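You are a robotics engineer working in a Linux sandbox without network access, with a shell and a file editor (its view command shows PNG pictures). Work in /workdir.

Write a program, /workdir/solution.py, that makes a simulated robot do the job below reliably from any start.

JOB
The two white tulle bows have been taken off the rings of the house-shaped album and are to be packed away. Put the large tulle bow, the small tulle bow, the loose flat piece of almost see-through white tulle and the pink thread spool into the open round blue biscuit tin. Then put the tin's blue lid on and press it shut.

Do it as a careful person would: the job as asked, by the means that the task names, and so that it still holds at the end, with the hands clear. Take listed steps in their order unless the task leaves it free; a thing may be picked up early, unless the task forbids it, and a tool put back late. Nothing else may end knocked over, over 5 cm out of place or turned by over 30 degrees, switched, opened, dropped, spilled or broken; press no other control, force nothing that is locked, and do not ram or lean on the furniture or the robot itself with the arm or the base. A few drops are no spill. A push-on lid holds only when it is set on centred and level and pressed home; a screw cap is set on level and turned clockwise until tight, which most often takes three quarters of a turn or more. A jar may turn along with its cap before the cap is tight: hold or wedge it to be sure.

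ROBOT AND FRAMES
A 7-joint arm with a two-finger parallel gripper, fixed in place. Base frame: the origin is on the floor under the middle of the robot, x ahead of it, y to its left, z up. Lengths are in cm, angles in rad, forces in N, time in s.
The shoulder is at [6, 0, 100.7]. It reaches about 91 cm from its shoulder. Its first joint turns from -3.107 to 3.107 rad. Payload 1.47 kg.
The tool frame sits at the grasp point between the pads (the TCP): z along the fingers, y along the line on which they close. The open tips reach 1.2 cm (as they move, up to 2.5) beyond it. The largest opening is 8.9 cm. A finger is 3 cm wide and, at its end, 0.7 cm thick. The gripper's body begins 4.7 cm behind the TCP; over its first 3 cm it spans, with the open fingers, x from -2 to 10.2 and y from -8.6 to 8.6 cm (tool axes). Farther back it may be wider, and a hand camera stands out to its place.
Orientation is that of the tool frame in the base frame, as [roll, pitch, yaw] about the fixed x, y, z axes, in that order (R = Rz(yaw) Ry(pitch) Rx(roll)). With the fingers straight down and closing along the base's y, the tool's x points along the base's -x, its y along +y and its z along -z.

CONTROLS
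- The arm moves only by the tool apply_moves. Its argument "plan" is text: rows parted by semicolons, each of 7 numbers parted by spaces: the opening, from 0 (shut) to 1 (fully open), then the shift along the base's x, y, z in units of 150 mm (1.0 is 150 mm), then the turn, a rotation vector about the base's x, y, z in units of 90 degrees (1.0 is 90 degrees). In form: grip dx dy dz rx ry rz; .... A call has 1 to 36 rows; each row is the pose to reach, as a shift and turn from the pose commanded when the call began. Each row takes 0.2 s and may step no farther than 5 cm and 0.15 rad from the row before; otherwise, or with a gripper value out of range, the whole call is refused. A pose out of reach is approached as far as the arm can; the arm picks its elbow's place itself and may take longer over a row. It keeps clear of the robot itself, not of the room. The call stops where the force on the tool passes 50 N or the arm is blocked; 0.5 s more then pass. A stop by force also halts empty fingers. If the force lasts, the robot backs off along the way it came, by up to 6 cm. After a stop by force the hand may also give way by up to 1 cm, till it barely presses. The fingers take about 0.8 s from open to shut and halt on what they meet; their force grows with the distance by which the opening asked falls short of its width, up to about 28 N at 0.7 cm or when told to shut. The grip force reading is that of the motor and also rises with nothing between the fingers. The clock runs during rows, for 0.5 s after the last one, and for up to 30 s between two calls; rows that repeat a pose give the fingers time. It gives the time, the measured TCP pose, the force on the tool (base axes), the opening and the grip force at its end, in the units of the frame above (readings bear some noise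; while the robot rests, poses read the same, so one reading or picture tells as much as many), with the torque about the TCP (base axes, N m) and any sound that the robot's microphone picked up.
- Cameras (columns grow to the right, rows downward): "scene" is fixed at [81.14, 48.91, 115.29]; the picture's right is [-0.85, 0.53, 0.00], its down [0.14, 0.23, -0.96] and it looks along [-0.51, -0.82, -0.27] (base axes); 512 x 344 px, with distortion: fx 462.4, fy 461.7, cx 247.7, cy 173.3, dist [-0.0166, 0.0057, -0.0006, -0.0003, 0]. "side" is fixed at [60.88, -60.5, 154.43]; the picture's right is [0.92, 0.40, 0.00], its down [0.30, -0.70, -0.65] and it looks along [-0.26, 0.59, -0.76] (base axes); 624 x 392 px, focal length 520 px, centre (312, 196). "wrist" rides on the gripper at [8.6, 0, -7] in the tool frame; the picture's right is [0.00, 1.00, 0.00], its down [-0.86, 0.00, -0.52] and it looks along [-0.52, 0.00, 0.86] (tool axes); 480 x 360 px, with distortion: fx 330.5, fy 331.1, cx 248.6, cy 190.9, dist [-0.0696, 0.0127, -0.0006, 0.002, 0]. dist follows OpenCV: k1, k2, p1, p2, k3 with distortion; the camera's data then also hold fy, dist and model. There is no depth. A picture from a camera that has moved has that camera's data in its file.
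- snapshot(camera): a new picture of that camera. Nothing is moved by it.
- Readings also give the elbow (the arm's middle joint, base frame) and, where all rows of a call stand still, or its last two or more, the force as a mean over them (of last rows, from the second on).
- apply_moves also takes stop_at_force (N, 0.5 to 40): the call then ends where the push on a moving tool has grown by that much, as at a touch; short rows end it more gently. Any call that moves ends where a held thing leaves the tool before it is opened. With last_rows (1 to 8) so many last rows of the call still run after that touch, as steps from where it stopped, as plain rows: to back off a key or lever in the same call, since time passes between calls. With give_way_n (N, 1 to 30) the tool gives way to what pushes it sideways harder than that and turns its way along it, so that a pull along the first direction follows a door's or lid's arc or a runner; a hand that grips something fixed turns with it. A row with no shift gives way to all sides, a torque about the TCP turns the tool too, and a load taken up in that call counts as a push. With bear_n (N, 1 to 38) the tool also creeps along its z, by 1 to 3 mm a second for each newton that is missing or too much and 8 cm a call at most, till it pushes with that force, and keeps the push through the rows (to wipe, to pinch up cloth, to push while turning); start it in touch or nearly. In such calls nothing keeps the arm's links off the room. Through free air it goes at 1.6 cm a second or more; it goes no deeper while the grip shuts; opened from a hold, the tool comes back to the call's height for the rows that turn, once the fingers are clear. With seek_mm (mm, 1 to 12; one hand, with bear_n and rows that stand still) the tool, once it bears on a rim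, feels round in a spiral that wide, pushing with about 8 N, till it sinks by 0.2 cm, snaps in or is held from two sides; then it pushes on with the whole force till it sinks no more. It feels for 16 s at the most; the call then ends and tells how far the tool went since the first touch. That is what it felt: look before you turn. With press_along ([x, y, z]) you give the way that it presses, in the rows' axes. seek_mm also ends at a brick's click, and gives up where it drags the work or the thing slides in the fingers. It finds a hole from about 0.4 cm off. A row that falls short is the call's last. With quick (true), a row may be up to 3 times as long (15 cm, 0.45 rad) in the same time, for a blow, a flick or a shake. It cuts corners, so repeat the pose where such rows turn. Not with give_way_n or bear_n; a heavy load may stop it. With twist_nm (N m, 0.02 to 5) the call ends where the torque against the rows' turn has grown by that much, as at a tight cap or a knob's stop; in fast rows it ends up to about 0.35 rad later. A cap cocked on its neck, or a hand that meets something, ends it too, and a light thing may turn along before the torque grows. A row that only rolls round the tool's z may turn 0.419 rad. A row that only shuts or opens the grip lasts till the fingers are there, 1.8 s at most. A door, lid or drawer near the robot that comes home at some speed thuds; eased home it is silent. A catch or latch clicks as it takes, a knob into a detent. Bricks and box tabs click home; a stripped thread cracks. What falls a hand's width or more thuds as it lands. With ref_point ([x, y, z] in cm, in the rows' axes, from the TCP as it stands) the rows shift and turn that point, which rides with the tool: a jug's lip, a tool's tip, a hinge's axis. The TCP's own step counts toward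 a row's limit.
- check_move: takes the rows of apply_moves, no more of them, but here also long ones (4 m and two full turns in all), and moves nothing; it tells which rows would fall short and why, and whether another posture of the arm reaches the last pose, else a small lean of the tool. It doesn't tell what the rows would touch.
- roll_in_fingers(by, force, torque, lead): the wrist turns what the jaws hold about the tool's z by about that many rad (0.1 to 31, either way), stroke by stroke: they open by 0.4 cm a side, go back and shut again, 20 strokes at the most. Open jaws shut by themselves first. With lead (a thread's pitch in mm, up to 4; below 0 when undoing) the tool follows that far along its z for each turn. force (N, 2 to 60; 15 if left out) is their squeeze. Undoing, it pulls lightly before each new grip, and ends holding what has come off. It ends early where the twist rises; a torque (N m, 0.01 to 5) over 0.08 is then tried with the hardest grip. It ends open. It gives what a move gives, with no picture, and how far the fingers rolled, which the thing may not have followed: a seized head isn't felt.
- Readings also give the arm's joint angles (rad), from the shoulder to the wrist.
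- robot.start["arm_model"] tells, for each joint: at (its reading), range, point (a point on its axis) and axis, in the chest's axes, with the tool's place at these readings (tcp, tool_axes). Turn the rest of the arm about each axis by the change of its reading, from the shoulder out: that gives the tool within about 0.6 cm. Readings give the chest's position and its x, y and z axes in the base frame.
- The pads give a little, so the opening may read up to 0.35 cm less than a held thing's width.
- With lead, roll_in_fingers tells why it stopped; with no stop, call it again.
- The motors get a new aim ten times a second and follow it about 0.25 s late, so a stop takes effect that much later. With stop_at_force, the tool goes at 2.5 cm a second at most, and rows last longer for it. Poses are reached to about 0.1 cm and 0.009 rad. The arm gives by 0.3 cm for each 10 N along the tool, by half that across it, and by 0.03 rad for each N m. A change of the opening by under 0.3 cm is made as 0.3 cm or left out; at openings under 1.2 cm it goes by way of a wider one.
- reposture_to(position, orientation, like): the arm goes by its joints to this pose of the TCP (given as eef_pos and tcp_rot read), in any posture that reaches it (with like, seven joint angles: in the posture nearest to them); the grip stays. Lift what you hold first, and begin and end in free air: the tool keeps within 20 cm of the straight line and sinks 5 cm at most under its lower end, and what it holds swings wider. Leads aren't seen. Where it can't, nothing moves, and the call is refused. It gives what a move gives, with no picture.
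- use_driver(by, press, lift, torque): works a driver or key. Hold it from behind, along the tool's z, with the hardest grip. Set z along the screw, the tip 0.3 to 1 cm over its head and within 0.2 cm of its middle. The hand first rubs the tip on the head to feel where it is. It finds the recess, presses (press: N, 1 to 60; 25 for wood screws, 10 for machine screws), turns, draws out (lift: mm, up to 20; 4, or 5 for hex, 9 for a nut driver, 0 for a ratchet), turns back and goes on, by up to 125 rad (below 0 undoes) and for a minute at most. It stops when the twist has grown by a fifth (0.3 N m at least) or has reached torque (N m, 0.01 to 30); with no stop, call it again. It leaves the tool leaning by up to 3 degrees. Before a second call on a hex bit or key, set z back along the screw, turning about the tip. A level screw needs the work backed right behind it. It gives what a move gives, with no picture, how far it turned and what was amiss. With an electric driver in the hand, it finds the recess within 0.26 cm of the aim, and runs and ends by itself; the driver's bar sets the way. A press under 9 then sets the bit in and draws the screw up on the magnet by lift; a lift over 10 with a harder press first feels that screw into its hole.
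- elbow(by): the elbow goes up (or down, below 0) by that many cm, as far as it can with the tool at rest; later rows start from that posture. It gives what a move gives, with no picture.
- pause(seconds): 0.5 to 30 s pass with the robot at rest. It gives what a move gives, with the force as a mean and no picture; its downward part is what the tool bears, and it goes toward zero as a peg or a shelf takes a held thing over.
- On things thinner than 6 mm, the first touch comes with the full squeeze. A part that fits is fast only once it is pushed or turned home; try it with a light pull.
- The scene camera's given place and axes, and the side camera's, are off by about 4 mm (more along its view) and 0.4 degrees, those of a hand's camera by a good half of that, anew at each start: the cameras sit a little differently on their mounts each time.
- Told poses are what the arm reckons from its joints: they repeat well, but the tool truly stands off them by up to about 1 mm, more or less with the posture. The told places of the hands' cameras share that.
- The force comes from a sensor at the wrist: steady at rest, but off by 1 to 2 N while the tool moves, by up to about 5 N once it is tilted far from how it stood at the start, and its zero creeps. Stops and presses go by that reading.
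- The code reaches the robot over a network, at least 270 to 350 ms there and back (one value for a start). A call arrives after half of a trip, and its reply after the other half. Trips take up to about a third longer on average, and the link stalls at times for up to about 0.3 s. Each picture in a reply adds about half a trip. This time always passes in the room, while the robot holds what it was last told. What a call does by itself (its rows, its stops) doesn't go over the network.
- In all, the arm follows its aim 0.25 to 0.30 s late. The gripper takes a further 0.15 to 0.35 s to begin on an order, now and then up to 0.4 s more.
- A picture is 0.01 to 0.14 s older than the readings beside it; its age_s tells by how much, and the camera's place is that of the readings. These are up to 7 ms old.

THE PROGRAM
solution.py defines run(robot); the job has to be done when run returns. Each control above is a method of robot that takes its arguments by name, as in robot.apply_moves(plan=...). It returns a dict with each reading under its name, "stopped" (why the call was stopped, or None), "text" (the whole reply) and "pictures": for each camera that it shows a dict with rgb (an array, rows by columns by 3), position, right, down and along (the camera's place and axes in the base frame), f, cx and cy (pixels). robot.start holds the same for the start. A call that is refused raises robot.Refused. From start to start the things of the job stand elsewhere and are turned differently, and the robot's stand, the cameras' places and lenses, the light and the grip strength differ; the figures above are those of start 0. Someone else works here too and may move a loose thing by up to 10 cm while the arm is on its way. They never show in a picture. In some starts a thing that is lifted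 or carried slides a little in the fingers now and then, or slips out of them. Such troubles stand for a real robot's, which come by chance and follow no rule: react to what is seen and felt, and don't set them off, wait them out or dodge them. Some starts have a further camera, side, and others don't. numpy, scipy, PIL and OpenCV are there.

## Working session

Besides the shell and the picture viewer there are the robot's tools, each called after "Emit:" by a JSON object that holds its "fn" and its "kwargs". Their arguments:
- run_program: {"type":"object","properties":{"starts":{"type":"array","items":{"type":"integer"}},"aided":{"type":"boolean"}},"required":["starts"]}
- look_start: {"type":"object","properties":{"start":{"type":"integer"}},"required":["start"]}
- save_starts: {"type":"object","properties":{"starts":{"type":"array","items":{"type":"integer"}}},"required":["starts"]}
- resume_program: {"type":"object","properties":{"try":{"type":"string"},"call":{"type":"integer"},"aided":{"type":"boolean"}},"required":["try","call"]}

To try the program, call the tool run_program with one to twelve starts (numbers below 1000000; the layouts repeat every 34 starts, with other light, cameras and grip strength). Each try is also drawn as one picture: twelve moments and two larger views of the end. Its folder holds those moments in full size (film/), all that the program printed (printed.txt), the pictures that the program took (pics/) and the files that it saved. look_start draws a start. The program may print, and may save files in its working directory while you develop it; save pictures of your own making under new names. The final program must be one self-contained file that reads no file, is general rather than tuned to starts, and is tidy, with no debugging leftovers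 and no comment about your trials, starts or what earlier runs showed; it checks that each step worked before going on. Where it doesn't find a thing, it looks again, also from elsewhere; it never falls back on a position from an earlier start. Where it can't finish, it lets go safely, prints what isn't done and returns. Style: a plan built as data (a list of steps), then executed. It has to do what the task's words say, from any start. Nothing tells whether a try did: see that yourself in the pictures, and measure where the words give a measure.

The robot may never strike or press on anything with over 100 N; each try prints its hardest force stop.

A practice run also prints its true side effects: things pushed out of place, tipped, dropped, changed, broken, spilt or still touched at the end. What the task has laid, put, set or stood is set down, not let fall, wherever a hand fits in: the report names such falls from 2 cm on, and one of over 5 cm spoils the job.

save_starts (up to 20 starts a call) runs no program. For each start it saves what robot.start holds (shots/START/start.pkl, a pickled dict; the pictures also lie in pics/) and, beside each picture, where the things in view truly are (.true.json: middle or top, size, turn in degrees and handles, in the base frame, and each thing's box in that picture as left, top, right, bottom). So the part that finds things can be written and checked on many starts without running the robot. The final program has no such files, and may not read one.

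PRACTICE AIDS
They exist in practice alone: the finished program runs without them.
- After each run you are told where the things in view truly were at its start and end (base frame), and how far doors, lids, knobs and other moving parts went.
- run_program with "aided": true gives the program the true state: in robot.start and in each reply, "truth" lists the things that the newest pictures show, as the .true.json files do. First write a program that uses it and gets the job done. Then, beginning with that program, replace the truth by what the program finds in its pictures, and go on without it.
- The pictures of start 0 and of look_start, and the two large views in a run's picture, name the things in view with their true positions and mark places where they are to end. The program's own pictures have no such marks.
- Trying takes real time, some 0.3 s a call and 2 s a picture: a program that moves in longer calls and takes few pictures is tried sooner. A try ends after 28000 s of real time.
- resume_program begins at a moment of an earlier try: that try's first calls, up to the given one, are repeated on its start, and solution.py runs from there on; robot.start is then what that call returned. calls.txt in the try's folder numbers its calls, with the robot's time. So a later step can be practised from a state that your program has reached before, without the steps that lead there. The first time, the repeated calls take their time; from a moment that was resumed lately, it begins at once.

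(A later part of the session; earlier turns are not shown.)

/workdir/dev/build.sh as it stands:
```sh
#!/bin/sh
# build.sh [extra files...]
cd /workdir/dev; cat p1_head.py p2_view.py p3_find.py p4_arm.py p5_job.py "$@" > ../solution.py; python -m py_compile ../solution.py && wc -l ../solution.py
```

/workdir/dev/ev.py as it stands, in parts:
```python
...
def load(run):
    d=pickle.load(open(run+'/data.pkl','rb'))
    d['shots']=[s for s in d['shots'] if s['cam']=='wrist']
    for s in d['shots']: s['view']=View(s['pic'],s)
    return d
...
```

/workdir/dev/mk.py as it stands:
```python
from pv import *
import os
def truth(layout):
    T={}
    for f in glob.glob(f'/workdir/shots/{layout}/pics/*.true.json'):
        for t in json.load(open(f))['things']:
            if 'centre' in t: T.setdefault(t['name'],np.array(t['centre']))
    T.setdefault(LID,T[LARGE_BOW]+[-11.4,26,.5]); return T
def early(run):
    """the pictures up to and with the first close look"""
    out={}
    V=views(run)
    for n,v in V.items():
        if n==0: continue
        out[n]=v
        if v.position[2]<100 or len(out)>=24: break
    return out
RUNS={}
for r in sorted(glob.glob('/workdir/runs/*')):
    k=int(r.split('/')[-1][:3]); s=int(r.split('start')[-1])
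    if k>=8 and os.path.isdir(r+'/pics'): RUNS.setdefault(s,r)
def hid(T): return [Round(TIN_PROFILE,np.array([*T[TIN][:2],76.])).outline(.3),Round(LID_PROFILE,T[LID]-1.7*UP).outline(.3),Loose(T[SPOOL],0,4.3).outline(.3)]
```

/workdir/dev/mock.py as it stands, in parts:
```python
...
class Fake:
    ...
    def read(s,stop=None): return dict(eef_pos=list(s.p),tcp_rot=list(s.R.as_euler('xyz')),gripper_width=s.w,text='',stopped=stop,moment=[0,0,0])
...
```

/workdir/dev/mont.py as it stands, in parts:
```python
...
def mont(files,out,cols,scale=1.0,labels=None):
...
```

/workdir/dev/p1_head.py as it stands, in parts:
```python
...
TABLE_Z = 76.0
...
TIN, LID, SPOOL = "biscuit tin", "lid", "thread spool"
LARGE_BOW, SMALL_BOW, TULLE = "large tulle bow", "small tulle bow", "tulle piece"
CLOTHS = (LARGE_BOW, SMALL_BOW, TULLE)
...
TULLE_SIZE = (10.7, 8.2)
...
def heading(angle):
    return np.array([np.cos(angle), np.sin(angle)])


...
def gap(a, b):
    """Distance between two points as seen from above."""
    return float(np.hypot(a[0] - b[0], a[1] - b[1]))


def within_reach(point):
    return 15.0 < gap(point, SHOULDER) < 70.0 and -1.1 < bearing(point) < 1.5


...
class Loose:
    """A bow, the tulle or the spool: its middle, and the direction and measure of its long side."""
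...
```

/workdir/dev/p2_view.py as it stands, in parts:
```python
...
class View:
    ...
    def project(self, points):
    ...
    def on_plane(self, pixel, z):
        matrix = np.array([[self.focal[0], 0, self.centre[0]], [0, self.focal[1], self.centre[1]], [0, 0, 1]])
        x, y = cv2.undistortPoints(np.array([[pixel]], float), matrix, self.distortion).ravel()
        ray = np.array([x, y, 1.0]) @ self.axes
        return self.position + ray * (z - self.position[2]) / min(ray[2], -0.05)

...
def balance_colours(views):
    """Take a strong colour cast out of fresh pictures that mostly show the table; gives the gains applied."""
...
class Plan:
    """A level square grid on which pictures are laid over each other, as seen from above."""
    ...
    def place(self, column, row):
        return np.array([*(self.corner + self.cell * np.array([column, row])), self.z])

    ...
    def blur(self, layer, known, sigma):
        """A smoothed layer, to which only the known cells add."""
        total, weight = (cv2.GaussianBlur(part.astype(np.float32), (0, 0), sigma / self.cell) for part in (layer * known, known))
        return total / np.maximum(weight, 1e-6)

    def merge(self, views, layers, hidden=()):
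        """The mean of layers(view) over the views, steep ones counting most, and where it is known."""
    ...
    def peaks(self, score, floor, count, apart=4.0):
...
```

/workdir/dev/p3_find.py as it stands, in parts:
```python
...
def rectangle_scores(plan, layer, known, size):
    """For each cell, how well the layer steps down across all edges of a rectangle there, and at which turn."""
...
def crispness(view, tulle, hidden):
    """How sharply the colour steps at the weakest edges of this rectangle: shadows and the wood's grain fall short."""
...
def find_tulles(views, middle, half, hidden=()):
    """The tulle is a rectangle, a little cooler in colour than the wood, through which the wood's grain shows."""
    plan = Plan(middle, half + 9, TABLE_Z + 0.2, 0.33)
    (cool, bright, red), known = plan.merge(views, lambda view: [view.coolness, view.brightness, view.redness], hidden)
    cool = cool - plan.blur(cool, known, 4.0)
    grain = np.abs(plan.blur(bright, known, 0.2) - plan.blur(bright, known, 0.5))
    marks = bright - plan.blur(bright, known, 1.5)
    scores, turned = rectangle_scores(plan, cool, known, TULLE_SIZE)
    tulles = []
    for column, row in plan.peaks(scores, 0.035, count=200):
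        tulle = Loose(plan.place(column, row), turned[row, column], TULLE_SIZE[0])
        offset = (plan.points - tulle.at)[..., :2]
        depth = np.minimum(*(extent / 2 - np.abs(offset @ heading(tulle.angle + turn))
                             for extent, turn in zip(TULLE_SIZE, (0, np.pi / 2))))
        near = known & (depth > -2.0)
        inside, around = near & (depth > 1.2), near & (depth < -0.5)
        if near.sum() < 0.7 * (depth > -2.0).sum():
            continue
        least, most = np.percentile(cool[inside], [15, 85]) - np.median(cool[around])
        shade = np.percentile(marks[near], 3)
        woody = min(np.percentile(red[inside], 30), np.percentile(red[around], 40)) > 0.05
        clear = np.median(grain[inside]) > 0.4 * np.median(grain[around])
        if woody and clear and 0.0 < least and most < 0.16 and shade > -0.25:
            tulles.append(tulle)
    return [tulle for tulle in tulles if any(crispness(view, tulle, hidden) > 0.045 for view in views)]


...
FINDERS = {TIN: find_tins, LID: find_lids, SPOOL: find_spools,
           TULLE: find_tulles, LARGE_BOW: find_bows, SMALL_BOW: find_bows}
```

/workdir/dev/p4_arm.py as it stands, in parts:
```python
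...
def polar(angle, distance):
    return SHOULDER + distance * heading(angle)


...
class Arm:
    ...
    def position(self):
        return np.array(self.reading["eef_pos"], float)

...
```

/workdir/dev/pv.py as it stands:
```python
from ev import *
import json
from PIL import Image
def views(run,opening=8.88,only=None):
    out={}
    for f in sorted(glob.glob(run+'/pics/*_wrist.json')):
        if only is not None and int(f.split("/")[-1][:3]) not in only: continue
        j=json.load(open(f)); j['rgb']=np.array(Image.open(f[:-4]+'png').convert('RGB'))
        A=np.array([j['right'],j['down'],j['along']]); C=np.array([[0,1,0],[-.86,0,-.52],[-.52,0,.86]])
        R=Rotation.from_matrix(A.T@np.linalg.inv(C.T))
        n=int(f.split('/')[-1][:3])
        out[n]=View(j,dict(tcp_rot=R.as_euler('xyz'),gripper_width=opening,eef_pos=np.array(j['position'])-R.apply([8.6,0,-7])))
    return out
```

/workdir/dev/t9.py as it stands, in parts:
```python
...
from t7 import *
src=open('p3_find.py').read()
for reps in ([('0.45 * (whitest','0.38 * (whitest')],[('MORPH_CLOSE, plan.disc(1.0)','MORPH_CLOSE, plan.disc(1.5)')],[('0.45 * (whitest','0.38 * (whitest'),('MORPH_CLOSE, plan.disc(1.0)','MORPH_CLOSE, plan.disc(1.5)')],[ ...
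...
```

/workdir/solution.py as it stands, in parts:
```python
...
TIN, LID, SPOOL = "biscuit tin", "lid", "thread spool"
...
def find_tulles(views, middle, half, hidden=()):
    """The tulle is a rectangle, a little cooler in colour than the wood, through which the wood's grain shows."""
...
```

```bash
cd /workdir/dev; nproc; cat > t31.py <<'EOF'
from mk import *
from multiprocessing import Pool
def cands(views,middle,half,hidden,T):
    plan = Plan(middle, half + 9, TABLE_Z + 0.2, 0.33)
    (cool, bright, red), known = plan.merge(views, lambda view: [view.coolness, view.brightness, view.redness], hidden)
    cool = cool - plan.blur(cool, known, 4.0)
    grain = np.abs(plan.blur(bright, known, 0.2) - plan.blur(bright, known, 0.5))
    marks = bright - plan.blur(bright, known, 1.5)
    scores, turned = rectangle_scores(plan, cool, known, TULLE_SIZE)
    out=[]
    for column,row in plan.peaks(scores,0.02,count=200):
        tulle = Loose(plan.place(column, row), turned[row, column], TULLE_SIZE[0])
        if not within_reach(tulle.at): continue
        offset = (plan.points - tulle.at)[..., :2]
        depth = np.minimum(*(extent / 2 - np.abs(offset @ heading(tulle.angle + turn)) for extent, turn in zip(TULLE_SIZE, (0, np.pi / 2))))
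        near = known & (depth > -2.0)
        inside, around = near & (depth > 1.2), near & (depth < -0.5)
        cover=near.sum()/(depth>-2).sum()
        if cover<0.7: continue
        least, most = np.percentile(cool[inside], [15, 85]) - np.median(cool[around])
        out.append(dict(true=gap(tulle.at,T[TULLE])<2,d=gap(tulle.at,T[TULLE]),rel=(tulle.at-T[LARGE_BOW])[:2],score=float(scores[row,column]),at=tulle.at,ang=tulle.angle,cover=cover,least=float(least),most=float(most),shade=float(np.percentile(marks[near],3)),
          woody=float(min(np.percentile(red[inside], 30), np.percentile(red[around], 40))),clear=float(np.median(grain[inside])/np.median(grain[around])),crisp=float(max(crispness(v,tulle,hidden) for v in views))))
    return out
def work(a):
    s,run=a; T=truth(s%34); H=hid(T)
    ns=sorted(int(f.split('/')[-1][:3]) for f in glob.glob(run+'/pics/*_wrist.json'))[1:17]
    V=list(views(run,only=ns).values())
    g=balance_colours(V[:10])
    for v in V[10:]: v.rgb*=g
    R=[dict(c,s=s,kind='sweep') for c in cands(V[:10],polar(.3,25),68,H,T)]
    for v in V[10:]:
        if v.position[2]>100:
            mid=v.on_plane((248,150),TABLE_Z)
            R+=[dict(c,s=s,kind='look') for c in cands([v],mid,12,H,T)]
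    return R
if __name__=='__main__':
    with Pool(2) as p: R=sum(p.map(work,list(RUNS.items()),1),[])
    pickle.dump(R,open('t31.pkl','wb')); print(len(RUNS),len(R))
EOF
time python3 t31.py 2>&1 | tail -5
cat > t32.py <<'EOF'
import pickle,numpy as np
np.set_printoptions(precision=3,suppress=True,linewidth=200)
R=pickle.load(open('t31.pkl','rb'))
K=['score','least','most','shade','woody','clear','crisp']
for kind in('sweep','look'):
    Tt=[r for r in R if r['true'] and r['kind']==kind]
    print(kind,len(Tt),'true in',len({r['s'] for r in Tt}),'starts')
    for k in K: print('  ',k,np.percentile([r[k] for r in Tt],[0,2,10,50,90,98,100]))
    print('   spread',np.percentile([r['most']-r['least'] for r in Tt],[0,2,10,50,90,98,100]))
F=[r for r in R if not r['true']]
print(len(F),'false')
def tests(r): return dict(score=r['score']>.035,least=r['least']>0,most=r['most']<.16,shade=r['shade']>-.25,woody=r['woody']>.05,clear=r['clear']>.4,crisp=r['crisp']>.045)
from collections import Counter
print('false: failing at most one test',Counter((r['kind'],tuple(k for k,v in tests(r).items() if not v)) for r in F if sum(not v for v in tests(r).values())<=1))
print('true: failing',Counter((r['kind'],tuple(k for k,v in tests(r).items() if not v)) for r in R if r['true']))
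for r in F:
    if [k for k,v in tests(r).items() if not v] in ([],['most']): print(r['s'],r['kind'],r['rel'].round(),round(r['d'],1),np.array([r[k] for k in K]))
EOF
python3 t32.py
```

```text
2
74 9309
sweep 74 true in 74 starts
   score [0.05  0.053 0.061 0.071 0.087 0.098 0.119]
   least [0.016 0.038 0.05  0.067 0.08  0.098 0.117]
   most [0.061 0.068 0.074 0.09  0.107 0.138 0.16 ]
   shade [-0.21  -0.205 -0.108 -0.076 -0.064 -0.051 -0.044]
   woody [0.128 0.13  0.146 0.173 0.2   0.22  0.225]
   clear [0.581 0.602 0.662 0.786 0.894 1.006 1.073]
   crisp [0.061 0.063 0.068 0.076 0.087 0.109 0.119]
   spread [0.015 0.017 0.018 0.023 0.032 0.046 0.073]
look 180 true in 73 starts
   score [0.033 0.049 0.06  0.077 0.094 0.11  0.129]
   least [0.01  0.036 0.05  0.073 0.092 0.11  0.13 ]
   most [0.06  0.069 0.081 0.099 0.124 0.151 0.181]
   shade [-0.192 -0.139 -0.121 -0.088 -0.073 -0.062 -0.05 ]
   woody [0.094 0.131 0.148 0.176 0.201 0.224 0.229]
   clear [0.449 0.541 0.645 0.769 0.967 1.282 1.928]
   crisp [0.011 0.043 0.054 0.072 0.088 0.1   0.124]
   spread [0.018 0.019 0.021 0.027 0.037 0.054 0.082]
9055 false
false: failing at most one test Counter({('look', ('crisp',)): 124, ('sweep', ('crisp',)): 83, ('sweep', ('shade',)): 29, ('look', ()): 27, ('look', ('least',)): 23, ('sweep', ()): 19, ('look', ('shade',)): 14, ('look', ('woody',)): 14, ('sweep', ('least',)): 13, ('sweep', ('score',)): 12, ('look', ('most',)): 10, ('sweep', ('most',)): 9, ('look', ('score',)): 8, ('look', ('clear',)): 4, ('sweep', ('clear',)): 3})
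true: failing Counter({('look', ()): 172, ('sweep', ()): 73, ('look', ('crisp',)): 5, ('look', ('most',)): 2, ('look', ('score', 'crisp')): 1, ('sweep', ('most',)): 1})
0 sweep [-19.  39.] 39.8 [ 0.042  0.006  0.126 -0.186  0.299  0.789  0.066]
0 sweep [-15.  59.] 59.5 [ 0.04   0.039  0.188 -0.079  0.234  0.896  0.047]
22 sweep [-11. -66.] 53.8 [ 0.062  0.034  0.204 -0.128  0.402  1.031  0.091]
22 sweep [-26.  -9.] 15.6 [ 0.046  0.004  0.096 -0.133  0.285  0.546  0.06 ]
5 look [-37.  37.] 55.9 [ 0.102  0.027  0.213 -0.245  0.265  0.874  0.063]
12 look [  1. -16.] 12.2 [ 0.068  0.093  0.128 -0.123  0.075  1.392  0.096]
12 look [-26.  -8.] 15.3 [ 0.047  0.067  0.111 -0.15   0.193  0.461  0.073]
12 look [19. 14.] 40.1 [ 0.043  0.109  0.143 -0.068  0.149  0.43   0.085]
16 sweep [-25.  -5.] 16.2 [ 0.044  0.04   0.099 -0.157  0.246  0.535  0.1  ]
16 look [-23.  -6.] 14.0 [ 0.05   0.018  0.12  -0.159  0.261  0.901  0.047]
16 look [19.  5.] 34.9 [ 0.073  0.081  0.155 -0.061  0.074  0.42   0.077]
17 look [19.  5.] 35.2 [ 0.083  0.114  0.172 -0.059  0.05   0.646  0.102]
18 look [ 2. 16.] 31.6 [ 0.079  0.039  0.327 -0.2    0.059  1.712  0.052]
34 sweep [-30.  43.] 45.7 [ 0.042  0.003  0.208 -0.25   0.111  1.594  0.058]
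34 sweep [-24.  35.] 36.8 [ 0.037  0.011  0.142 -0.239  0.173  1.424  0.058]
36 sweep [-40.  32.] 53.0 [ 0.041  0.019  0.175 -0.222  0.256  1.433  0.048]
37 look [-39.  27.] 48.1 [ 0.059  0.001  0.134 -0.139  0.186  0.8    0.046]
55 sweep [-27. -21.] 17.8 [ 0.051  0.05   0.13  -0.178  0.212  0.609  0.061]
55 look [  0. -16.] 12.1 [ 0.062  0.072  0.125 -0.196  0.068  1.995  0.094]
55 look [-22.  -7.] 12.5 [ 0.042  0.037  0.149 -0.187  0.176  1.481  0.047]
58 look [-25. -16.] 14.4 [ 0.049  0.009  0.075 -0.152  0.213  0.606  0.074]
102 sweep [-19.  38.] 39.5 [ 0.045  0.008  0.139 -0.172  0.287  0.771  0.062]
103 sweep [-25. -11.] 13.7 [ 0.041  0.039  0.131 -0.185  0.232  0.529  0.078]
103 look [-26. -10.] 15.3 [ 0.086  0.08   0.223 -0.151  0.252  0.546  0.084]
103 look [20.  5.] 35.2 [ 0.066  0.078  0.149 -0.063  0.085  0.695  0.069]
103 look [20.  5.] 35.3 [ 0.078  0.116  0.183 -0.057  0.083  0.69   0.09 ]
103 look [-23. -11.] 12.0 [ 0.042  0.029  0.137 -0.15   0.238  0.639  0.06 ]
104 sweep [  0. -53.] 42.5 [ 0.085  0.078  0.162 -0.245  0.142  2.223  0.052]
105 sweep [  0. -54.] 43.4 [ 0.038  0.058  0.188 -0.19   0.061  1.638  0.055]
106 sweep [20. 14.] 40.5 [ 0.04   0.11   0.147 -0.048  0.136  0.522  0.074]
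106 look [20. 14.] 40.4 [ 0.046  0.128  0.173 -0.053  0.101  0.411  0.095]
109 sweep [-32.  20.] 38.3 [ 0.111  0.02   0.212 -0.211  0.24   0.913  0.053]
109 sweep [-42.  15.] 41.9 [ 0.049  0.082  0.161 -0.122  0.282  0.816  0.074]
110 look [ 5. 17.] 33.2 [ 0.066  0.036  0.258 -0.223  0.09   1.83   0.054]
110 look [  2. -15.] 13.7 [ 0.058  0.114  0.142 -0.106  0.064  1.824  0.082]
112 look [  2. -16.] 13.2 [ 0.066  0.097  0.131 -0.108  0.055  1.952  0.092]
113 look [19.  5.] 35.1 [ 0.075  0.101  0.168 -0.053  0.052  0.616  0.074]
113 look [20.  5.] 35.5 [ 0.061  0.07   0.138 -0.06   0.052  0.523  0.06 ]
136 sweep [-19.  38.] 39.5 [ 0.05   0.001  0.146 -0.173  0.299  0.864  0.077]
136 sweep [-40.  93.] 97.1 [ 0.045  0.009  0.09  -0.078  0.255  1.628  0.052]
136 sweep [-25.  45.] 46.4 [ 0.036  0.013  0.139 -0.225  0.291  0.606  0.065]
204 sweep [-10.  63.] 64.2 [ 0.067  0.039  0.134 -0.124  0.206  0.778  0.06 ]
204 sweep [-40.  93.] 97.1 [ 0.048  0.006  0.095 -0.08   0.222  1.613  0.06 ]
204 sweep [-19.  38.] 38.8 [ 0.046  0.     0.131 -0.177  0.262  0.779  0.077]
204 sweep [-14.  42.] 43.1 [ 0.04   0.015  0.128 -0.161  0.279  0.857  0.088]
114 sweep [-26.  -6.] 16.5 [ 0.066  0.065  0.152 -0.234  0.191  0.585  0.09 ]
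114 look [  1. -16.] 12.6 [ 0.072  0.105  0.135 -0.105  0.061  1.581  0.091]
116 look [2. 1.] 18.0 [ 0.052  0.137  0.23  -0.233  0.051  2.24   0.101]
118 look [-25.  -5.] 15.9 [ 0.038  0.032  0.108 -0.204  0.212  0.642  0.081]
119 sweep [-9.  1.] 13.4 [ 0.051  0.021  0.069 -0.173  0.177  0.684  0.051]
120 look [ 8. 16.] 34.2 [ 0.146  0.162  0.245 -0.158  0.061  1.996  0.082]
121 sweep [-26.  -5.] 16.7 [ 0.079  0.076  0.194 -0.196  0.214  0.602  0.085]
123 look [  1. -16.] 12.4 [ 0.067  0.076  0.135 -0.116  0.066  1.899  0.095]
123 look [-25.  -5.] 15.6 [ 0.051  0.024  0.083 -0.158  0.249  0.729  0.083]
125 sweep [-41.  17.] 41.5 [ 0.038  0.019  0.091 -0.139  0.223  0.665  0.06 ]
126 look [-25. -15.] 14.6 [ 0.055  0.005  0.072 -0.187  0.274  0.486  0.083]
127 look [-26.  -9.] 15.5 [ 0.055  0.037  0.147 -0.203  0.275  0.619  0.079]
131 look [-25. -14.] 13.9 [ 0.051  0.011  0.06  -0.161  0.233  0.415  0.068]
135 look [20. 14.] 40.2 [ 0.036  0.093  0.146 -0.036  0.069  0.617  0.068]
401 look [-25.  -4.] 16.0 [ 0.059  0.005  0.066 -0.129  0.223  0.665  0.1  ]
403 look [-47.  38.] 61.9 [ 0.053  0.001  0.142 -0.201  0.222  0.71   0.046]
405 look [-25.  -0.] 18.4 [ 0.037  0.031  0.083 -0.198  0.222  0.521  0.066]
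407 sweep [20. 14.] 40.2 [ 0.037  0.101  0.149 -0.035  0.112  0.421  0.057]
407 look [-27. -16.] 15.9 [ 0.06   0.043  0.111 -0.137  0.218  0.691  0.046]
407 look [-26. -16.] 15.6 [ 0.048  0.018  0.081 -0.137  0.215  0.756  0.049]
real	3m9.916s
user	6m9.778s
sys	0m0.818s
```

```bash
cd /workdir/dev; cat > t33.py <<'EOF'
import pickle,numpy as np
from collections import Counter
np.set_printoptions(precision=3,suppress=True,linewidth=200)
R=pickle.load(open('t31.pkl','rb'))
K=['score','least','most','shade','woody','clear','crisp']
def base(r,shade=-.25,woody=.05): return r['score']>.035 and r['least']>0 and r['shade']>shade and r['woody']>woody and r['clear']>.4 and r['crisp']>.045
rules={'old':lambda r:base(r) and r['most']<.16,
 'cap.26':lambda r:base(r) and r['most']<.26,
 'even.09':lambda r:base(r) and r['most']<.26 and r['most']-r['least']<.09,
 'even.10':lambda r:base(r) and r['most']<.26 and r['most']-r['least']<.10,
 'even.09 w.08':lambda r:base(r,woody=.08) and r['most']<.28 and r['most']-r['least']<.09,
 'even.10 w.08':lambda r:base(r,woody=.08) and r['most']<.28 and r['most']-r['least']<.10,
 'even.10 w.08 sh.3':lambda r:base(r,woody=.08,shade=-.3) and r['most']<.28 and r['most']-r['least']<.10,
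 'rel w.08':lambda r:base(r,woody=.08) and r['most']<.28 and r['most']<2.4*r['score'],
 'rel+even w.08':lambda r:base(r,woody=.08) and r['most']<.28 and r['most']<2.4*r['score'] and r['most']-r['least']<.10,
 'rel2.2+even w.08 sh.3':lambda r:base(r,woody=.08,shade=-.3) and r['most']<.28 and r['most']<2.2*r['score'] and r['most']-r['least']<.10,
}
for n,f in rules.items():
    c=Counter((r['kind'],r['true']) for r in R if f(r)); print(f'{n:24s} true sweep',c['sweep',True],'/74 look',c['look',True],'/180  false sweep',c['sweep',False],'look',c['look',False])
Tt=[r for r in R if r['true']]
print('most/score',np.percentile([r['most']/r['score'] for r in Tt],[0,2,10,50,90,98,100]))
print('least/score',np.percentile([r['least']/r['score'] for r in Tt],[0,2,10,50,90,98,100]))
for r in sorted(Tt,key=lambda r:r['least']-r['most'])[:8]: print('widest',r['s'],r['kind'],np.array([r[k] for k in K]))
for r in sorted(Tt,key=lambda r:r['shade'])[:6]: print('shade',r['s'],r['kind'],np.array([r[k] for k in K]))
for r in sorted(Tt,key=lambda r:r['woody'])[:4]: print('woody',r['s'],r['kind'],np.array([r[k] for k in K]))
for r in sorted(Tt,key=lambda r:-r['most']/r['score'])[:4]: print('ratio',r['s'],r['kind'],np.array([r[k] for k in K]))
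f=rules['rel+even w.08']
for r in R:
    if f(r) and not r['true']: print('false',r['s'],r['kind'],r['rel'].round(),np.array([r[k] for k in K]))
EOF
python3 t33.py
```

```text
old                      true sweep 73 /74 look 172 /180  false sweep 19 look 27
cap.26                   true sweep 74 /74 look 174 /180  false sweep 28 look 36
even.09                  true sweep 74 /74 look 174 /180  false sweep 11 look 26
even.10                  true sweep 74 /74 look 174 /180  false sweep 14 look 27
even.09 w.08             true sweep 74 /74 look 174 /180  false sweep 11 look 14
even.10 w.08             true sweep 74 /74 look 174 /180  false sweep 14 look 14
even.10 w.08 sh.3        true sweep 74 /74 look 174 /180  false sweep 16 look 16
rel w.08                 true sweep 74 /74 look 174 /180  false sweep 10 look 14
rel+even w.08            true sweep 74 /74 look 174 /180  false sweep 9 look 11
rel2.2+even w.08 sh.3    true sweep 74 /74 look 174 /180  false sweep 7 look 9
most/score [1.051 1.112 1.163 1.279 1.469 1.65  1.809]
least/score [0.151 0.644 0.807 0.932 1.048 1.173 1.332]
widest 119 look [ 0.067  0.01   0.093 -0.109  0.147  0.715  0.053]
widest 119 look [ 0.077  0.024  0.101 -0.121  0.149  0.683  0.084]
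widest 119 look [ 0.086  0.048  0.124 -0.13   0.144  0.655  0.073]
widest 119 sweep [ 0.065  0.016  0.089 -0.102  0.144  0.679  0.07 ]
widest 33 look [ 0.06   0.049  0.106 -0.074  0.094  0.827  0.076]
widest 33 look [ 0.061  0.039  0.092 -0.083  0.155  0.966  0.081]
widest 400 look [ 0.129  0.13   0.181 -0.113  0.194  0.706  0.124]
widest 33 sweep [ 0.064  0.051  0.1   -0.191  0.165  0.907  0.074]
shade 407 sweep [ 0.095  0.102  0.142 -0.21   0.183  0.661  0.082]
shade 135 sweep [ 0.075  0.075  0.107 -0.208  0.163  0.745  0.07 ]
shade 401 sweep [ 0.073  0.069  0.109 -0.203  0.139  0.731  0.073]
shade 129 sweep [ 0.082  0.081  0.107 -0.194  0.158  0.744  0.074]
shade 401 look [ 0.078  0.083  0.121 -0.192  0.142  0.692  0.077]
shade 33 sweep [ 0.064  0.051  0.1   -0.191  0.165  0.907  0.074]
woody 33 look [ 0.06   0.049  0.106 -0.074  0.094  0.827  0.076]
woody 54 look [ 0.058  0.068  0.096 -0.089  0.121  0.539  0.066]
woody 125 sweep [ 0.079  0.069  0.084 -0.084  0.128  0.694  0.081]
woody 37 sweep [ 0.072  0.064  0.087 -0.065  0.129  0.807  0.078]
ratio 102 look [ 0.033  0.031  0.06  -0.076  0.152  1.346  0.011]
ratio 407 look [ 0.085  0.114  0.151 -0.08   0.186  0.847  0.081]
ratio 135 look [ 0.068  0.088  0.119 -0.085  0.167  0.891  0.069]
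ratio 33 look [ 0.06   0.049  0.106 -0.074  0.094  0.827  0.076]
false 22 sweep [-26.  -9.] [ 0.046  0.004  0.096 -0.133  0.285  0.546  0.06 ]
false 12 look [-26.  -8.] [ 0.047  0.067  0.111 -0.15   0.193  0.461  0.073]
false 16 sweep [-25.  -5.] [ 0.044  0.04   0.099 -0.157  0.246  0.535  0.1  ]
false 58 look [-25. -16.] [ 0.049  0.009  0.075 -0.152  0.213  0.606  0.074]
false 103 look [20.  5.] [ 0.066  0.078  0.149 -0.063  0.085  0.695  0.069]
false 103 look [20.  5.] [ 0.078  0.116  0.183 -0.057  0.083  0.69   0.09 ]
false 104 sweep [  0. -53.] [ 0.085  0.078  0.162 -0.245  0.142  2.223  0.052]
false 136 sweep [-40.  93.] [ 0.045  0.009  0.09  -0.078  0.255  1.628  0.052]
false 204 sweep [-10.  63.] [ 0.067  0.039  0.134 -0.124  0.206  0.778  0.06 ]
false 204 sweep [-40.  93.] [ 0.048  0.006  0.095 -0.08   0.222  1.613  0.06 ]
false 114 sweep [-26.  -6.] [ 0.066  0.065  0.152 -0.234  0.191  0.585  0.09 ]
false 119 sweep [-9.  1.] [ 0.051  0.021  0.069 -0.173  0.177  0.684  0.051]
false 123 look [-25.  -5.] [ 0.051  0.024  0.083 -0.158  0.249  0.729  0.083]
false 125 sweep [-41.  17.] [ 0.038  0.019  0.091 -0.139  0.223  0.665  0.06 ]
false 126 look [-25. -15.] [ 0.055  0.005  0.072 -0.187  0.274  0.486  0.083]
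false 131 look [-25. -14.] [ 0.051  0.011  0.06  -0.161  0.233  0.415  0.068]
false 401 look [-25.  -4.] [ 0.059  0.005  0.066 -0.129  0.223  0.665  0.1  ]
false 405 look [-25.  -0.] [ 0.037  0.031  0.083 -0.198  0.222  0.521  0.066]
false 407 look [-27. -16.] [ 0.06   0.043  0.111 -0.137  0.218  0.691  0.046]
false 407 look [-26. -16.] [ 0.048  0.018  0.081 -0.137  0.215  0.756  0.049]
```

```bash
cd /workdir/dev; python3 - <<'EOF'
s=open('p3_find.py').read()
old='''        woody = min(np.percentile(red[inside], 30), np.percentile(red[around], 40)) > 0.05
        clear = np.median(grain[inside]) > 0.4 * np.median(grain[around])
        if woody and clear and 0.0 < least and most < 0.16 and shade > -0.25:
'''
new='''        woody = min(np.percentile(red[inside], 30), np.percentile(red[around], 40)) > 0.08
        clear = np.median(grain[inside]) > 0.4 * np.median(grain[around])
        even = 0.0 < least and most < min(least + 0.1, 2.2 * scores[row, column], 0.28)
        if woody and clear and even and shade > -0.3:
'''
assert s.count(old)==1
s=s.replace(old,new)
old='''"""The tulle is a rectangle, a little cooler in colour than the wood, through which the wood's grain shows."""'''
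new='''"""The tulle is a rectangle, evenly cooler in colour than the wood, through which the wood's grain shows."""'''
assert s.count(old)==1
open('p3_find.py','w').write(s.replace(old,new))
EOF
cat > t34.py <<'EOF'
from mk import *
from multiprocessing import Pool
def work(a):
    s,run,gamma=a; T=truth(s%34); H=hid(T)
    ns=sorted(int(f.split('/')[-1][:3]) for f in glob.glob(run+'/pics/*_wrist.json'))[1:17]
    V=list(views(run,only=ns).values())
    if gamma!=1:
        for v in V:
            m=np.median(v.rgb[v.free>0]); v.rgb=np.clip(m*(v.rgb/m)**gamma,0,255).astype(np.float32)
    g=balance_colours(V[:10])
    for v in V[10:]: v.rgb*=g
    bad=[]
    for name,f in FINDERS.items():
        h=H if name in CLOTHS else H[:1] if name==SPOOL else ()
        if name!=SMALL_BOW: R=[t for t in f(V[:10],polar(.3,25),68,h) if within_reach(t.at)]
        k=[i for i,t in enumerate(R) if gap(t.at,T[name])<2]
        if not k: bad.append(name+' missing')
        elif k[0]>(1 if 'bow' in name else 0): bad.append(f'{name} rank {k[0]}')
        v=min(V[10:],key=lambda v:np.linalg.norm(v.project(T[name])-[248,150]))
        if np.linalg.norm(v.project(T[name])-[248,150])<60 and not [t for t in f([v],T[name],3.5,h) if gap(t.at,T[name])<2]: bad.append(name+' unconfirmed')
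    return s,gamma,bad
if __name__=='__main__':
    G=[float(x) for x in sys.argv[1].split(',')]; step=int(sys.argv[2])
    J=[(s,r,g) for g in G for i,(s,r) in enumerate(RUNS.items()) if i%step==0 or s==400]
    with Pool(2) as p: R=p.map(work,J,1)
    print(len(R),'sets')
    for r in R:
        if r[2] or r[0]==400: print(r)
EOF
time python3 t34.py 1 1
```

```text
74 sets
(33, 1.0, ['small tulle bow rank 2'])
(102, 1.0, ['large tulle bow missing', 'small tulle bow unconfirmed'])
(104, 1.0, ['tulle piece rank 1'])
(109, 1.0, ['tulle piece rank 1'])
(204, 1.0, ['tulle piece rank 1'])
(115, 1.0, ['large tulle bow rank 2'])
(400, 1.0, [])
(403, 1.0, ['large tulle bow rank 2', 'small tulle bow rank 3'])
real	3m13.858s
user	6m18.751s
sys	0m3.257s
```

```bash
cd /workdir/dev; time python3 t34.py 1.45,0.7 2
```

```text
74 sets
(5, 1.45, ['tulle piece missing'])
(12, 1.45, ['thread spool missing'])
(55, 1.45, ['large tulle bow missing'])
(113, 1.45, ['large tulle bow missing'])
(126, 1.45, ['tulle piece unconfirmed'])
(400, 1.45, [])
(5, 0.7, ['large tulle bow rank 3', 'small tulle bow rank 2'])
(12, 0.7, ['tulle piece rank 1'])
(109, 0.7, ['tulle piece unconfirmed'])
(111, 0.7, ['tulle piece missing'])
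(132, 0.7, ['tulle piece rank 1'])
(400, 0.7, [])
(406, 0.7, ['tulle piece rank 1'])
real	3m28.092s
user	6m43.876s
sys	0m4.958s
```

```bash
cd /workdir/dev; cat > t35.py <<'EOF'
import pickle,numpy as np
np.set_printoptions(precision=3,suppress=True,linewidth=200)
R=pickle.load(open('t31.pkl','rb'))
K=['score','least','most','shade','woody','clear','crisp']
f=lambda r:r['score']>.035 and r['least']>0 and r['shade']>-.3 and r['woody']>.08 and r['clear']>.4 and r['crisp']>.045 and r['most']<min(r['least']+.1,2.2*r['score'],.28)
for r in R:
    if f(r) and not r['true']: print('false',r['s'],r['kind'],r['at'][:2].round(),np.array([r[k] for k in K]))
for r in sorted([r for r in R if r['true']],key=lambda r:-r['clear'])[:5]: print('clear',r['s'],r['kind'],np.array([r[k] for k in K]))
EOF
python3 t35.py
sed -e 's/^g=balance_colours/G=float(sys.argv[2])\nfor v in V:\n    m=np.median(v.rgb[v.free>0]); v.rgb=np.clip(m*(v.rgb\/m)**G,0,255).astype(np.float32)\ng=balance_colours/' t30.py > t36.py
python3 t36.py 5 1.45 | head -3; python3 t36.py 111 0.7 | head -3
```

```text
false 22 sweep [30.  3.] [ 0.046  0.004  0.096 -0.133  0.285  0.546  0.06 ]
false 7 look [17. 42.] [ 0.06   0.018  0.071 -0.296  0.221  0.821  0.066]
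false 58 look [27. -4.] [ 0.049  0.009  0.075 -0.152  0.213  0.606  0.074]
false 104 sweep [ 52. -41.] [ 0.085  0.078  0.162 -0.245  0.142  2.223  0.052]
false 109 sweep [ 58. -36.] [ 0.097  0.118  0.211 -0.291  0.138  1.176  0.166]
false 136 sweep [12. 65.] [ 0.045  0.009  0.09  -0.078  0.255  1.628  0.052]
false 204 sweep [42. 35.] [ 0.067  0.039  0.134 -0.124  0.206  0.778  0.06 ]
false 204 sweep [12. 65.] [ 0.048  0.006  0.095 -0.08   0.222  1.613  0.06 ]
false 119 sweep [42.  8.] [ 0.051  0.021  0.069 -0.173  0.177  0.684  0.051]
false 123 look [27.  7.] [ 0.051  0.024  0.083 -0.158  0.249  0.729  0.083]
false 124 look [18. 40.] [ 0.052  0.015  0.076 -0.271  0.221  0.817  0.064]
false 126 look [26. -3.] [ 0.055  0.005  0.072 -0.187  0.274  0.486  0.083]
false 131 look [32. -7.] [ 0.051  0.011  0.06  -0.161  0.233  0.415  0.068]
false 401 look [26.  8.] [ 0.059  0.005  0.066 -0.129  0.223  0.665  0.1  ]
false 407 look [25. -9.] [ 0.06   0.043  0.111 -0.137  0.218  0.691  0.046]
false 407 look [25. -9.] [ 0.048  0.018  0.081 -0.137  0.215  0.756  0.049]
clear 170 look [ 0.046  0.041  0.064 -0.06   0.154  1.928  0.056]
clear 0 look [ 0.05   0.047  0.077 -0.067  0.18   1.45   0.026]
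clear 102 look [ 0.033  0.031  0.06  -0.076  0.152  1.346  0.011]
clear 408 look [ 0.053  0.056  0.084 -0.066  0.193  1.332  0.062]
clear 204 look [ 0.049  0.053  0.081 -0.081  0.162  1.246  0.03 ]
gains [0.95 1.   1.07] [45.4 -0.3 76.3]
sweep0 {'score': 0.084, 'at': [45.3, -0.1], 'ang': np.float64(1.57), 'cover': np.float64(1.0), 'least': 0.094, 'most': 0.135, 'shade': -0.073, 'woody': 0.057, 'clear': 0.72, 'crisp': 0.129}
[]
gains [1.06 1.   0.99] [40.4 -5.3 76.3]
sweep0 {'score': 0.043, 'at': [40.6, -5.1], 'ang': np.float64(1.7), 'cover': np.float64(1.0), 'least': 0.037, 'most': 0.055, 'shade': -0.042, 'woody': 0.173, 'clear': 0.97, 'crisp': 0.043}
[]
```

```bash
cd /workdir/dev; cat > t37.py <<'EOF'
import pickle,numpy as np
from collections import Counter
np.set_printoptions(precision=3,suppress=True,linewidth=200)
R=pickle.load(open('t31.pkl','rb'))
K=['score','least','most','shade','woody','clear','crisp']
for w,sh,cl,rel in [(.08,-.3,9,2.2),(.05,-.27,9,2.2),(.05,-.27,2,2.2),(.05,-.27,2,2.0),(.07,-.27,2,2.0),(.08,-.27,2,2.0)]:
    f=lambda r:r['score']>.035 and r['least']>0 and r['shade']>sh and r['woody']>w and cl>r['clear']>.4 and r['crisp']>.045 and r['most']<min(r['least']+.1,rel*r['score'],.28)
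    c=Counter((r['kind'],r['true']) for r in R if f(r)); print((w,sh,cl,rel),'true',c['sweep',True],c['look',True],'false',c['sweep',False],c['look',False])
    if (w,rel)==(.05,2.0):
        for r in R:
            if f(r) and not r['true']: print('   ',r['s'],r['kind'],r['rel'].round(),np.array([r[k] for k in K]))
EOF
python3 t37.py
```

```text
(0.08, -0.3, 9, 2.2) true 74 174 false 7 9
(0.05, -0.27, 9, 2.2) true 74 174 false 7 15
(0.05, -0.27, 2, 2.2) true 74 174 false 6 15
(0.05, -0.27, 2, 2.0) true 74 174 false 4 11
    12 look [  1. -16.] [ 0.068  0.093  0.128 -0.123  0.075  1.392  0.096]
    58 look [-25. -16.] [ 0.049  0.009  0.075 -0.152  0.213  0.606  0.074]
    112 look [  2. -16.] [ 0.066  0.097  0.131 -0.108  0.055  1.952  0.092]
    136 sweep [-40.  93.] [ 0.045  0.009  0.09  -0.078  0.255  1.628  0.052]
    204 sweep [-10.  63.] [ 0.067  0.039  0.134 -0.124  0.206  0.778  0.06 ]
    204 sweep [-40.  93.] [ 0.048  0.006  0.095 -0.08   0.222  1.613  0.06 ]
    114 look [  1. -16.] [ 0.072  0.105  0.135 -0.105  0.061  1.581  0.091]
    119 sweep [-9.  1.] [ 0.051  0.021  0.069 -0.173  0.177  0.684  0.051]
    120 look [ 8. 16.] [ 0.146  0.162  0.245 -0.158  0.061  1.996  0.082]
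    123 look [-25.  -5.] [ 0.051  0.024  0.083 -0.158  0.249  0.729  0.083]
    126 look [-25. -15.] [ 0.055  0.005  0.072 -0.187  0.274  0.486  0.083]
    131 look [-25. -14.] [ 0.051  0.011  0.06  -0.161  0.233  0.415  0.068]
    401 look [-25.  -4.] [ 0.059  0.005  0.066 -0.129  0.223  0.665  0.1  ]
    407 look [-27. -16.] [ 0.06   0.043  0.111 -0.137  0.218  0.691  0.046]
    407 look [-26. -16.] [ 0.048  0.018  0.081 -0.137  0.215  0.756  0.049]
(0.07, -0.27, 2, 2.0) true 74 174 false 4 8
(0.08, -0.27, 2, 2.0) true 74 174 false 4 7
```

```bash
cd /workdir/dev; python3 - <<'EOF'
s=open('p3_find.py').read()
old='''        woody = min(np.percentile(red[inside], 30), np.percentile(red[around], 40)) > 0.08
        clear = np.median(grain[inside]) > 0.4 * np.median(grain[around])
        even = 0.0 < least and most < min(least + 0.1, 2.2 * scores[row, column], 0.28)
        if woody and clear and even and shade > -0.3:
'''
new='''        woody = min(np.percentile(red[inside], 30), np.percentile(red[around], 40)) > 0.07
        clear = 0.4 * np.median(grain[around]) < np.median(grain[inside]) < 2.0 * np.median(grain[around])
        even = 0.0 < least and most < min(least + 0.1, 2.1 * scores[row, column], 0.28)
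        if woody and clear and even and shade > -0.27:
'''
assert s.count(old)==1
open('p3_find.py','w').write(s.replace(old,new))
EOF
time python3 t34.py 1 1; ./build.sh; cd ..; diff dev/sol_v4.py solution.py; python3 -m py_compile solution.py; md5sum solution.py; cp solution.py dev/sol_v5.py
```

```text
74 sets
(33, 1.0, ['small tulle bow rank 2'])
(102, 1.0, ['large tulle bow missing', 'small tulle bow unconfirmed'])
(204, 1.0, ['tulle piece rank 1'])
(115, 1.0, ['large tulle bow rank 2'])
(400, 1.0, [])
(403, 1.0, ['large tulle bow rank 2', 'small tulle bow rank 3'])
(406, 1.0, ['tulle piece rank 1'])
1122 ../solution.py
525c525
<     """The tulle is a rectangle, a little cooler in colour than the wood, through which the wood's grain shows."""
---
>     """The tulle is a rectangle, evenly cooler in colour than the wood, through which the wood's grain shows."""
544,546c544,547
<         woody = min(np.percentile(red[inside], 30), np.percentile(red[around], 40)) > 0.05
<         clear = np.median(grain[inside]) > 0.4 * np.median(grain[around])
<         if woody and clear and 0.0 < least and most < 0.16 and shade > -0.25:
---
>         woody = min(np.percentile(red[inside], 30), np.percentile(red[around], 40)) > 0.07
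>         clear = 0.4 * np.median(grain[around]) < np.median(grain[inside]) < 2.0 * np.median(grain[around])
>         even = 0.0 < least and most < min(least + 0.1, 2.1 * scores[row, column], 0.28)
>         if woody and clear and even and shade > -0.27:
f718fe2dbb1e52a82b4c0bc599bc3936  solution.py
real	3m17.345s
user	6m24.290s
sys	0m3.954s
```

```bash
cd /workdir; md5sum solution.py dev/sol_v5.py; cd dev; cat > t38.py <<'EOF'
from mk import *
R=pickle.load(open('t31.pkl','rb'))
K=['score','least','most','shade','woody','clear','crisp']
np.set_printoptions(precision=3)
f=lambda r:r['score']>.035 and r['least']>0 and r['shade']>-.27 and r['woody']>.07 and 2>r['clear']>.4 and r['crisp']>.045 and r['most']<min(r['least']+.1,2.1*r['score'],.28)
for r in R:
    if f(r) and not r['true'] and r['kind']=='sweep': print('false',r['s'],r['at'][:2].round(),r['rel'].round(),np.array([r[k] for k in K]))
ims=[]
for s in (406,204):
    run=RUNS[s]; T=truth(s%34); H=hid(T)
    ns=sorted(int(f.split('/')[-1][:3]) for f in glob.glob(run+'/pics/*_wrist.json'))[1:]
    VV=views(run,only=ns); V=list(VV.values()); g=balance_colours(V[:10])
    for v in V[10:]: v.rgb*=g
    C=[t for t in find_tulles(V[:10],polar(.3,25),68,H) if within_reach(t.at)]
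    print(s,'true',T[TULLE],'lid',T[LID],[(t.at.round(1),round(t.angle,2)) for t in C])
    t=C[0]
    seen=[(n,v) for n,v in VV.items() if v.position[2]>100 and np.linalg.norm(v.project(t.at)-[248,150])<130]
    print('  single views that accept it:',[(n,bool([u for u in find_tulles([v],t.at,1.6,H) if gap(u.at,t.at)<1.6 and abs(np.sin(u.angle-t.angle))<.2])) for n,v in seen])
    v=min(V[:10],key=lambda v:np.linalg.norm(v.project(t.at)-[248,150]))
    im=np.ascontiguousarray(np.clip(v.rgb,0,255).astype(np.uint8)[...,::-1])
    P=[t.at+np.r_[a*5.35*heading(t.angle)+b*4.1*heading(t.angle+np.pi/2),0] for a,b in((1,1),(1,-1),(-1,-1),(-1,1))]
    cv2.polylines(im,[v.project(np.array(P)).astype(np.int32)],True,(0,255,0),1); ims.append(im)
mont(ims,'false_tulle.png',2,1.0,[406,204])
EOF
python3 t38.py
```

```text
f718fe2dbb1e52a82b4c0bc599bc3936  solution.py
f718fe2dbb1e52a82b4c0bc599bc3936  dev/sol_v5.py
false 22 [30.  3.] [-26.  -9.] [ 0.046  0.004  0.096 -0.133  0.285  0.546  0.06 ]
false 136 [12. 65.] [-40.  93.] [ 0.045  0.009  0.09  -0.078  0.255  1.628  0.052]
false 204 [42. 35.] [-10.  63.] [ 0.067  0.039  0.134 -0.124  0.206  0.778  0.06 ]
false 204 [12. 65.] [-40.  93.] [ 0.048  0.006  0.095 -0.08   0.222  1.613  0.06 ]
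false 119 [42.  8.] [-9.  1.] [ 0.051  0.021  0.069 -0.173  0.177  0.684  0.051]
false 406 [ 58. -46.] [  2. -53.] [ 0.089  0.122  0.183 -0.256  0.072  1.287  0.086]
406 true [45.4 -5.3 76.3] lid [45.  33.  77.7] [(array([ 57.8, -46.2,  76.2]), np.float64(1.7)), (array([45.3, -5.6, 76.2]), np.float64(1.7))]
  single views that accept it: []
204 true [ 35.5 -28.8  76.3] lid [62.2 -1.4 77.7] [(array([42.3, 35. , 76.2]), np.float64(1.44)), (array([ 35.4, -28.7,  76.2]), np.float64(0.92)), (array([12. , 65.4, 76.2]), np.float64(0.92))]
  single views that accept it: [(23, False), (42, False)]
```

View /workdir/dev/false_tulle.png

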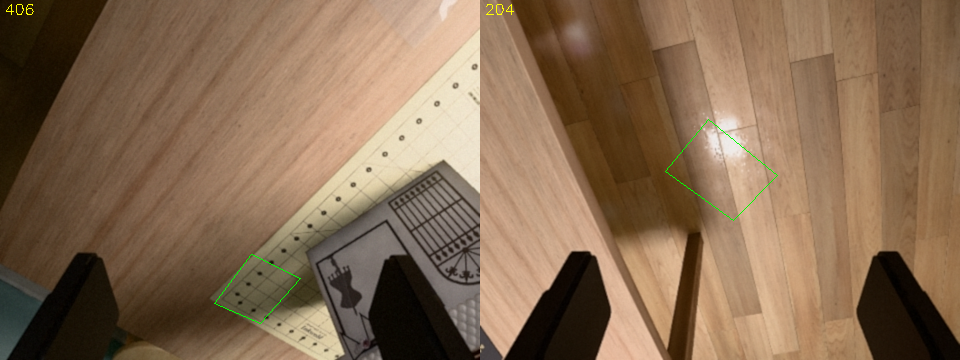

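```bash
cd /workdir/dev; sed -i 's/woody=float(min(/shin=float(np.percentile(marks[inside],3)),dred=float(np.median(red[inside])-np.median(red[around])),dbr=float(np.median(bright[inside])-np.median(bright[around])),woody=float(min(/' t31.py; time python3 t31.py 2>&1 | tail -3
cat > t39.py <<'EOF'
import pickle,numpy as np
np.set_printoptions(precision=3,suppress=True,linewidth=200)
R=pickle.load(open('t31.pkl','rb'))
K=['score','least','most','shade','woody','clear','crisp','shin','dred','dbr']
for kind in ('sweep','look'):
    for k in K[-3:]: print(kind,k,np.percentile([r[k] for r in R if r['true'] and r['kind']==kind],[0,2,10,50,90,98,100]))
f=lambda r:r['score']>.035 and r['least']>0 and r['shade']>-.33 and r['woody']>.04 and r['clear']>.4 and r['crisp']>.045 and r['most']<min(r['least']+.11,2.3*r['score'],.28)
print(K)
for r in R:
    if f(r) and not r['true']: print(r['s'],r['kind'],r['rel'].round(),np.array([r[k] for k in K]))
EOF
python3 t39.py
```

```text
74 9309
sweep shin [-0.084 -0.083 -0.074 -0.054 -0.037 -0.012 -0.01 ]
sweep dred [-0.061 -0.054 -0.045 -0.039 -0.033 -0.026 -0.024]
sweep dbr [-0.03   0.007  0.017  0.042  0.091  0.111  0.167]
look shin [-0.095 -0.09  -0.081 -0.064 -0.046 -0.026 -0.011]
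look dred [-0.078 -0.063 -0.053 -0.041 -0.027 -0.011  0.04 ]
look dbr [-0.148 -0.124 -0.06   0.051  0.123  0.169  0.2  ]
['score', 'least', 'most', 'shade', 'woody', 'clear', 'crisp', 'shin', 'dred', 'dbr']
22 sweep [-26.  -9.] [ 0.046  0.004  0.096 -0.133  0.285  0.546  0.06  -0.082 -0.024  0.012]
12 look [  1. -16.] [ 0.068  0.093  0.128 -0.123  0.075  1.392  0.096 -0.322 -0.14   0.144]
16 sweep [-25.  -5.] [ 0.044  0.04   0.099 -0.157  0.246  0.535  0.1   -0.086 -0.036  0.062]
16 look [19.  5.] [ 0.073  0.081  0.155 -0.061  0.074  0.42   0.077 -0.001 -0.087  0.073]
17 look [20.  5.] [ 0.071  0.082  0.157 -0.063  0.049  0.615  0.077 -0.006 -0.088  0.086]
17 look [19.  5.] [ 0.083  0.114  0.172 -0.059  0.05   0.646  0.102 -0.008 -0.106  0.099]
7 look [-39.  25.] [ 0.06   0.018  0.071 -0.296  0.221  0.821  0.066 -0.089 -0.021  0.164]
55 sweep [-26.  -7.] [ 0.086  0.126  0.19  -0.253  0.174  0.472  0.058 -0.076 -0.065  0.208]
55 look [  0. -16.] [ 0.062  0.072  0.125 -0.196  0.068  1.995  0.094 -0.384 -0.134  0.125]
55 look [-3. 16.] [ 0.042  0.009  0.076 -0.33   0.172  0.544  0.048 -0.068 -0.02   0.07 ]
58 look [-25. -16.] [ 0.049  0.009  0.075 -0.152  0.213  0.606  0.074 -0.084 -0.024 -0.043]
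103 look [20.  5.] [ 0.066  0.078  0.149 -0.063  0.085  0.695  0.069 -0.013 -0.083  0.075]
104 sweep [  0. -53.] [ 0.085  0.078  0.162 -0.245  0.142  2.223  0.052 -0.79  -0.136  0.137]
107 look [-41.  31.] [ 0.067  0.022  0.127 -0.296  0.256  0.849  0.051 -0.13  -0.042  0.292]
109 sweep [  1. -53.] [ 0.097  0.118  0.211 -0.291  0.138  1.176  0.166 -0.397 -0.1    0.163]
112 look [  2. -16.] [ 0.066  0.097  0.131 -0.108  0.055  1.952  0.092 -0.344 -0.143  0.124]
113 look [19.  5.] [ 0.075  0.101  0.168 -0.053  0.052  0.616  0.074 -0.002 -0.091  0.081]
113 look [20.  5.] [ 0.061  0.07   0.138 -0.06   0.052  0.523  0.06  -0.001 -0.076  0.063]
136 sweep [-40.  93.] [ 0.045  0.009  0.09  -0.078  0.255  1.628  0.052 -0.077 -0.021  0.03 ]
204 sweep [-10.  63.] [ 0.067  0.039  0.134 -0.124  0.206  0.778  0.06  -0.045 -0.022  0.059]
204 sweep [-40.  93.] [ 0.048  0.006  0.095 -0.08   0.222  1.613  0.06  -0.077 -0.018  0.027]
114 sweep [-26.  -6.] [ 0.066  0.065  0.152 -0.234  0.191  0.585  0.09  -0.196 -0.048  0.057]
114 look [  1. -16.] [ 0.072  0.105  0.135 -0.105  0.061  1.581  0.091 -0.37  -0.14   0.112]
114 look [20.  5.] [ 0.079  0.093  0.174 -0.074  0.042  0.625  0.082 -0.006 -0.097  0.082]
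119 sweep [-9.  1.] [ 0.051  0.021  0.069 -0.173  0.177  0.684  0.051 -0.072 -0.012 -0.366]
120 look [ 8. 16.] [ 0.146  0.162  0.245 -0.158  0.061  1.996  0.082 -0.151 -0.132  0.106]
123 look [  1. -16.] [ 0.067  0.076  0.135 -0.116  0.066  1.899  0.095 -0.262 -0.148  0.098]
123 look [-25.  -5.] [ 0.051  0.024  0.083 -0.158  0.249  0.729  0.083 -0.082 -0.034  0.101]
124 look [-38.  28.] [ 0.052  0.015  0.076 -0.271  0.221  0.817  0.064 -0.11  -0.021  0.105]
126 look [-25. -15.] [ 0.055  0.005  0.072 -0.187  0.274  0.486  0.083 -0.099 -0.018 -0.183]
131 look [-25. -14.] [ 0.051  0.011  0.06  -0.161  0.233  0.415  0.068 -0.054 -0.041  0.047]
401 look [-25.  -4.] [ 0.059  0.005  0.066 -0.129  0.223  0.665  0.1   -0.075 -0.03   0.02 ]
402 look [  1. -16.] [ 0.059  0.101  0.133 -0.124  0.049  1.765  0.085 -0.374 -0.14   0.195]
405 look [-25.  -0.] [ 0.037  0.031  0.083 -0.198  0.222  0.521  0.066 -0.067 -0.031  0.108]
406 sweep [  2. -53.] [ 0.089  0.122  0.183 -0.256  0.072  1.287  0.086 -0.42  -0.086  0.087]
407 look [-27. -16.] [ 0.06   0.043  0.111 -0.137  0.218  0.691  0.046 -0.101 -0.044  0.06 ]
407 look [-26. -16.] [ 0.048  0.018  0.081 -0.137  0.215  0.756  0.049 -0.099 -0.031 -0.087]
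real	3m16.734s
user	6m21.408s
sys	0m1.320s
```

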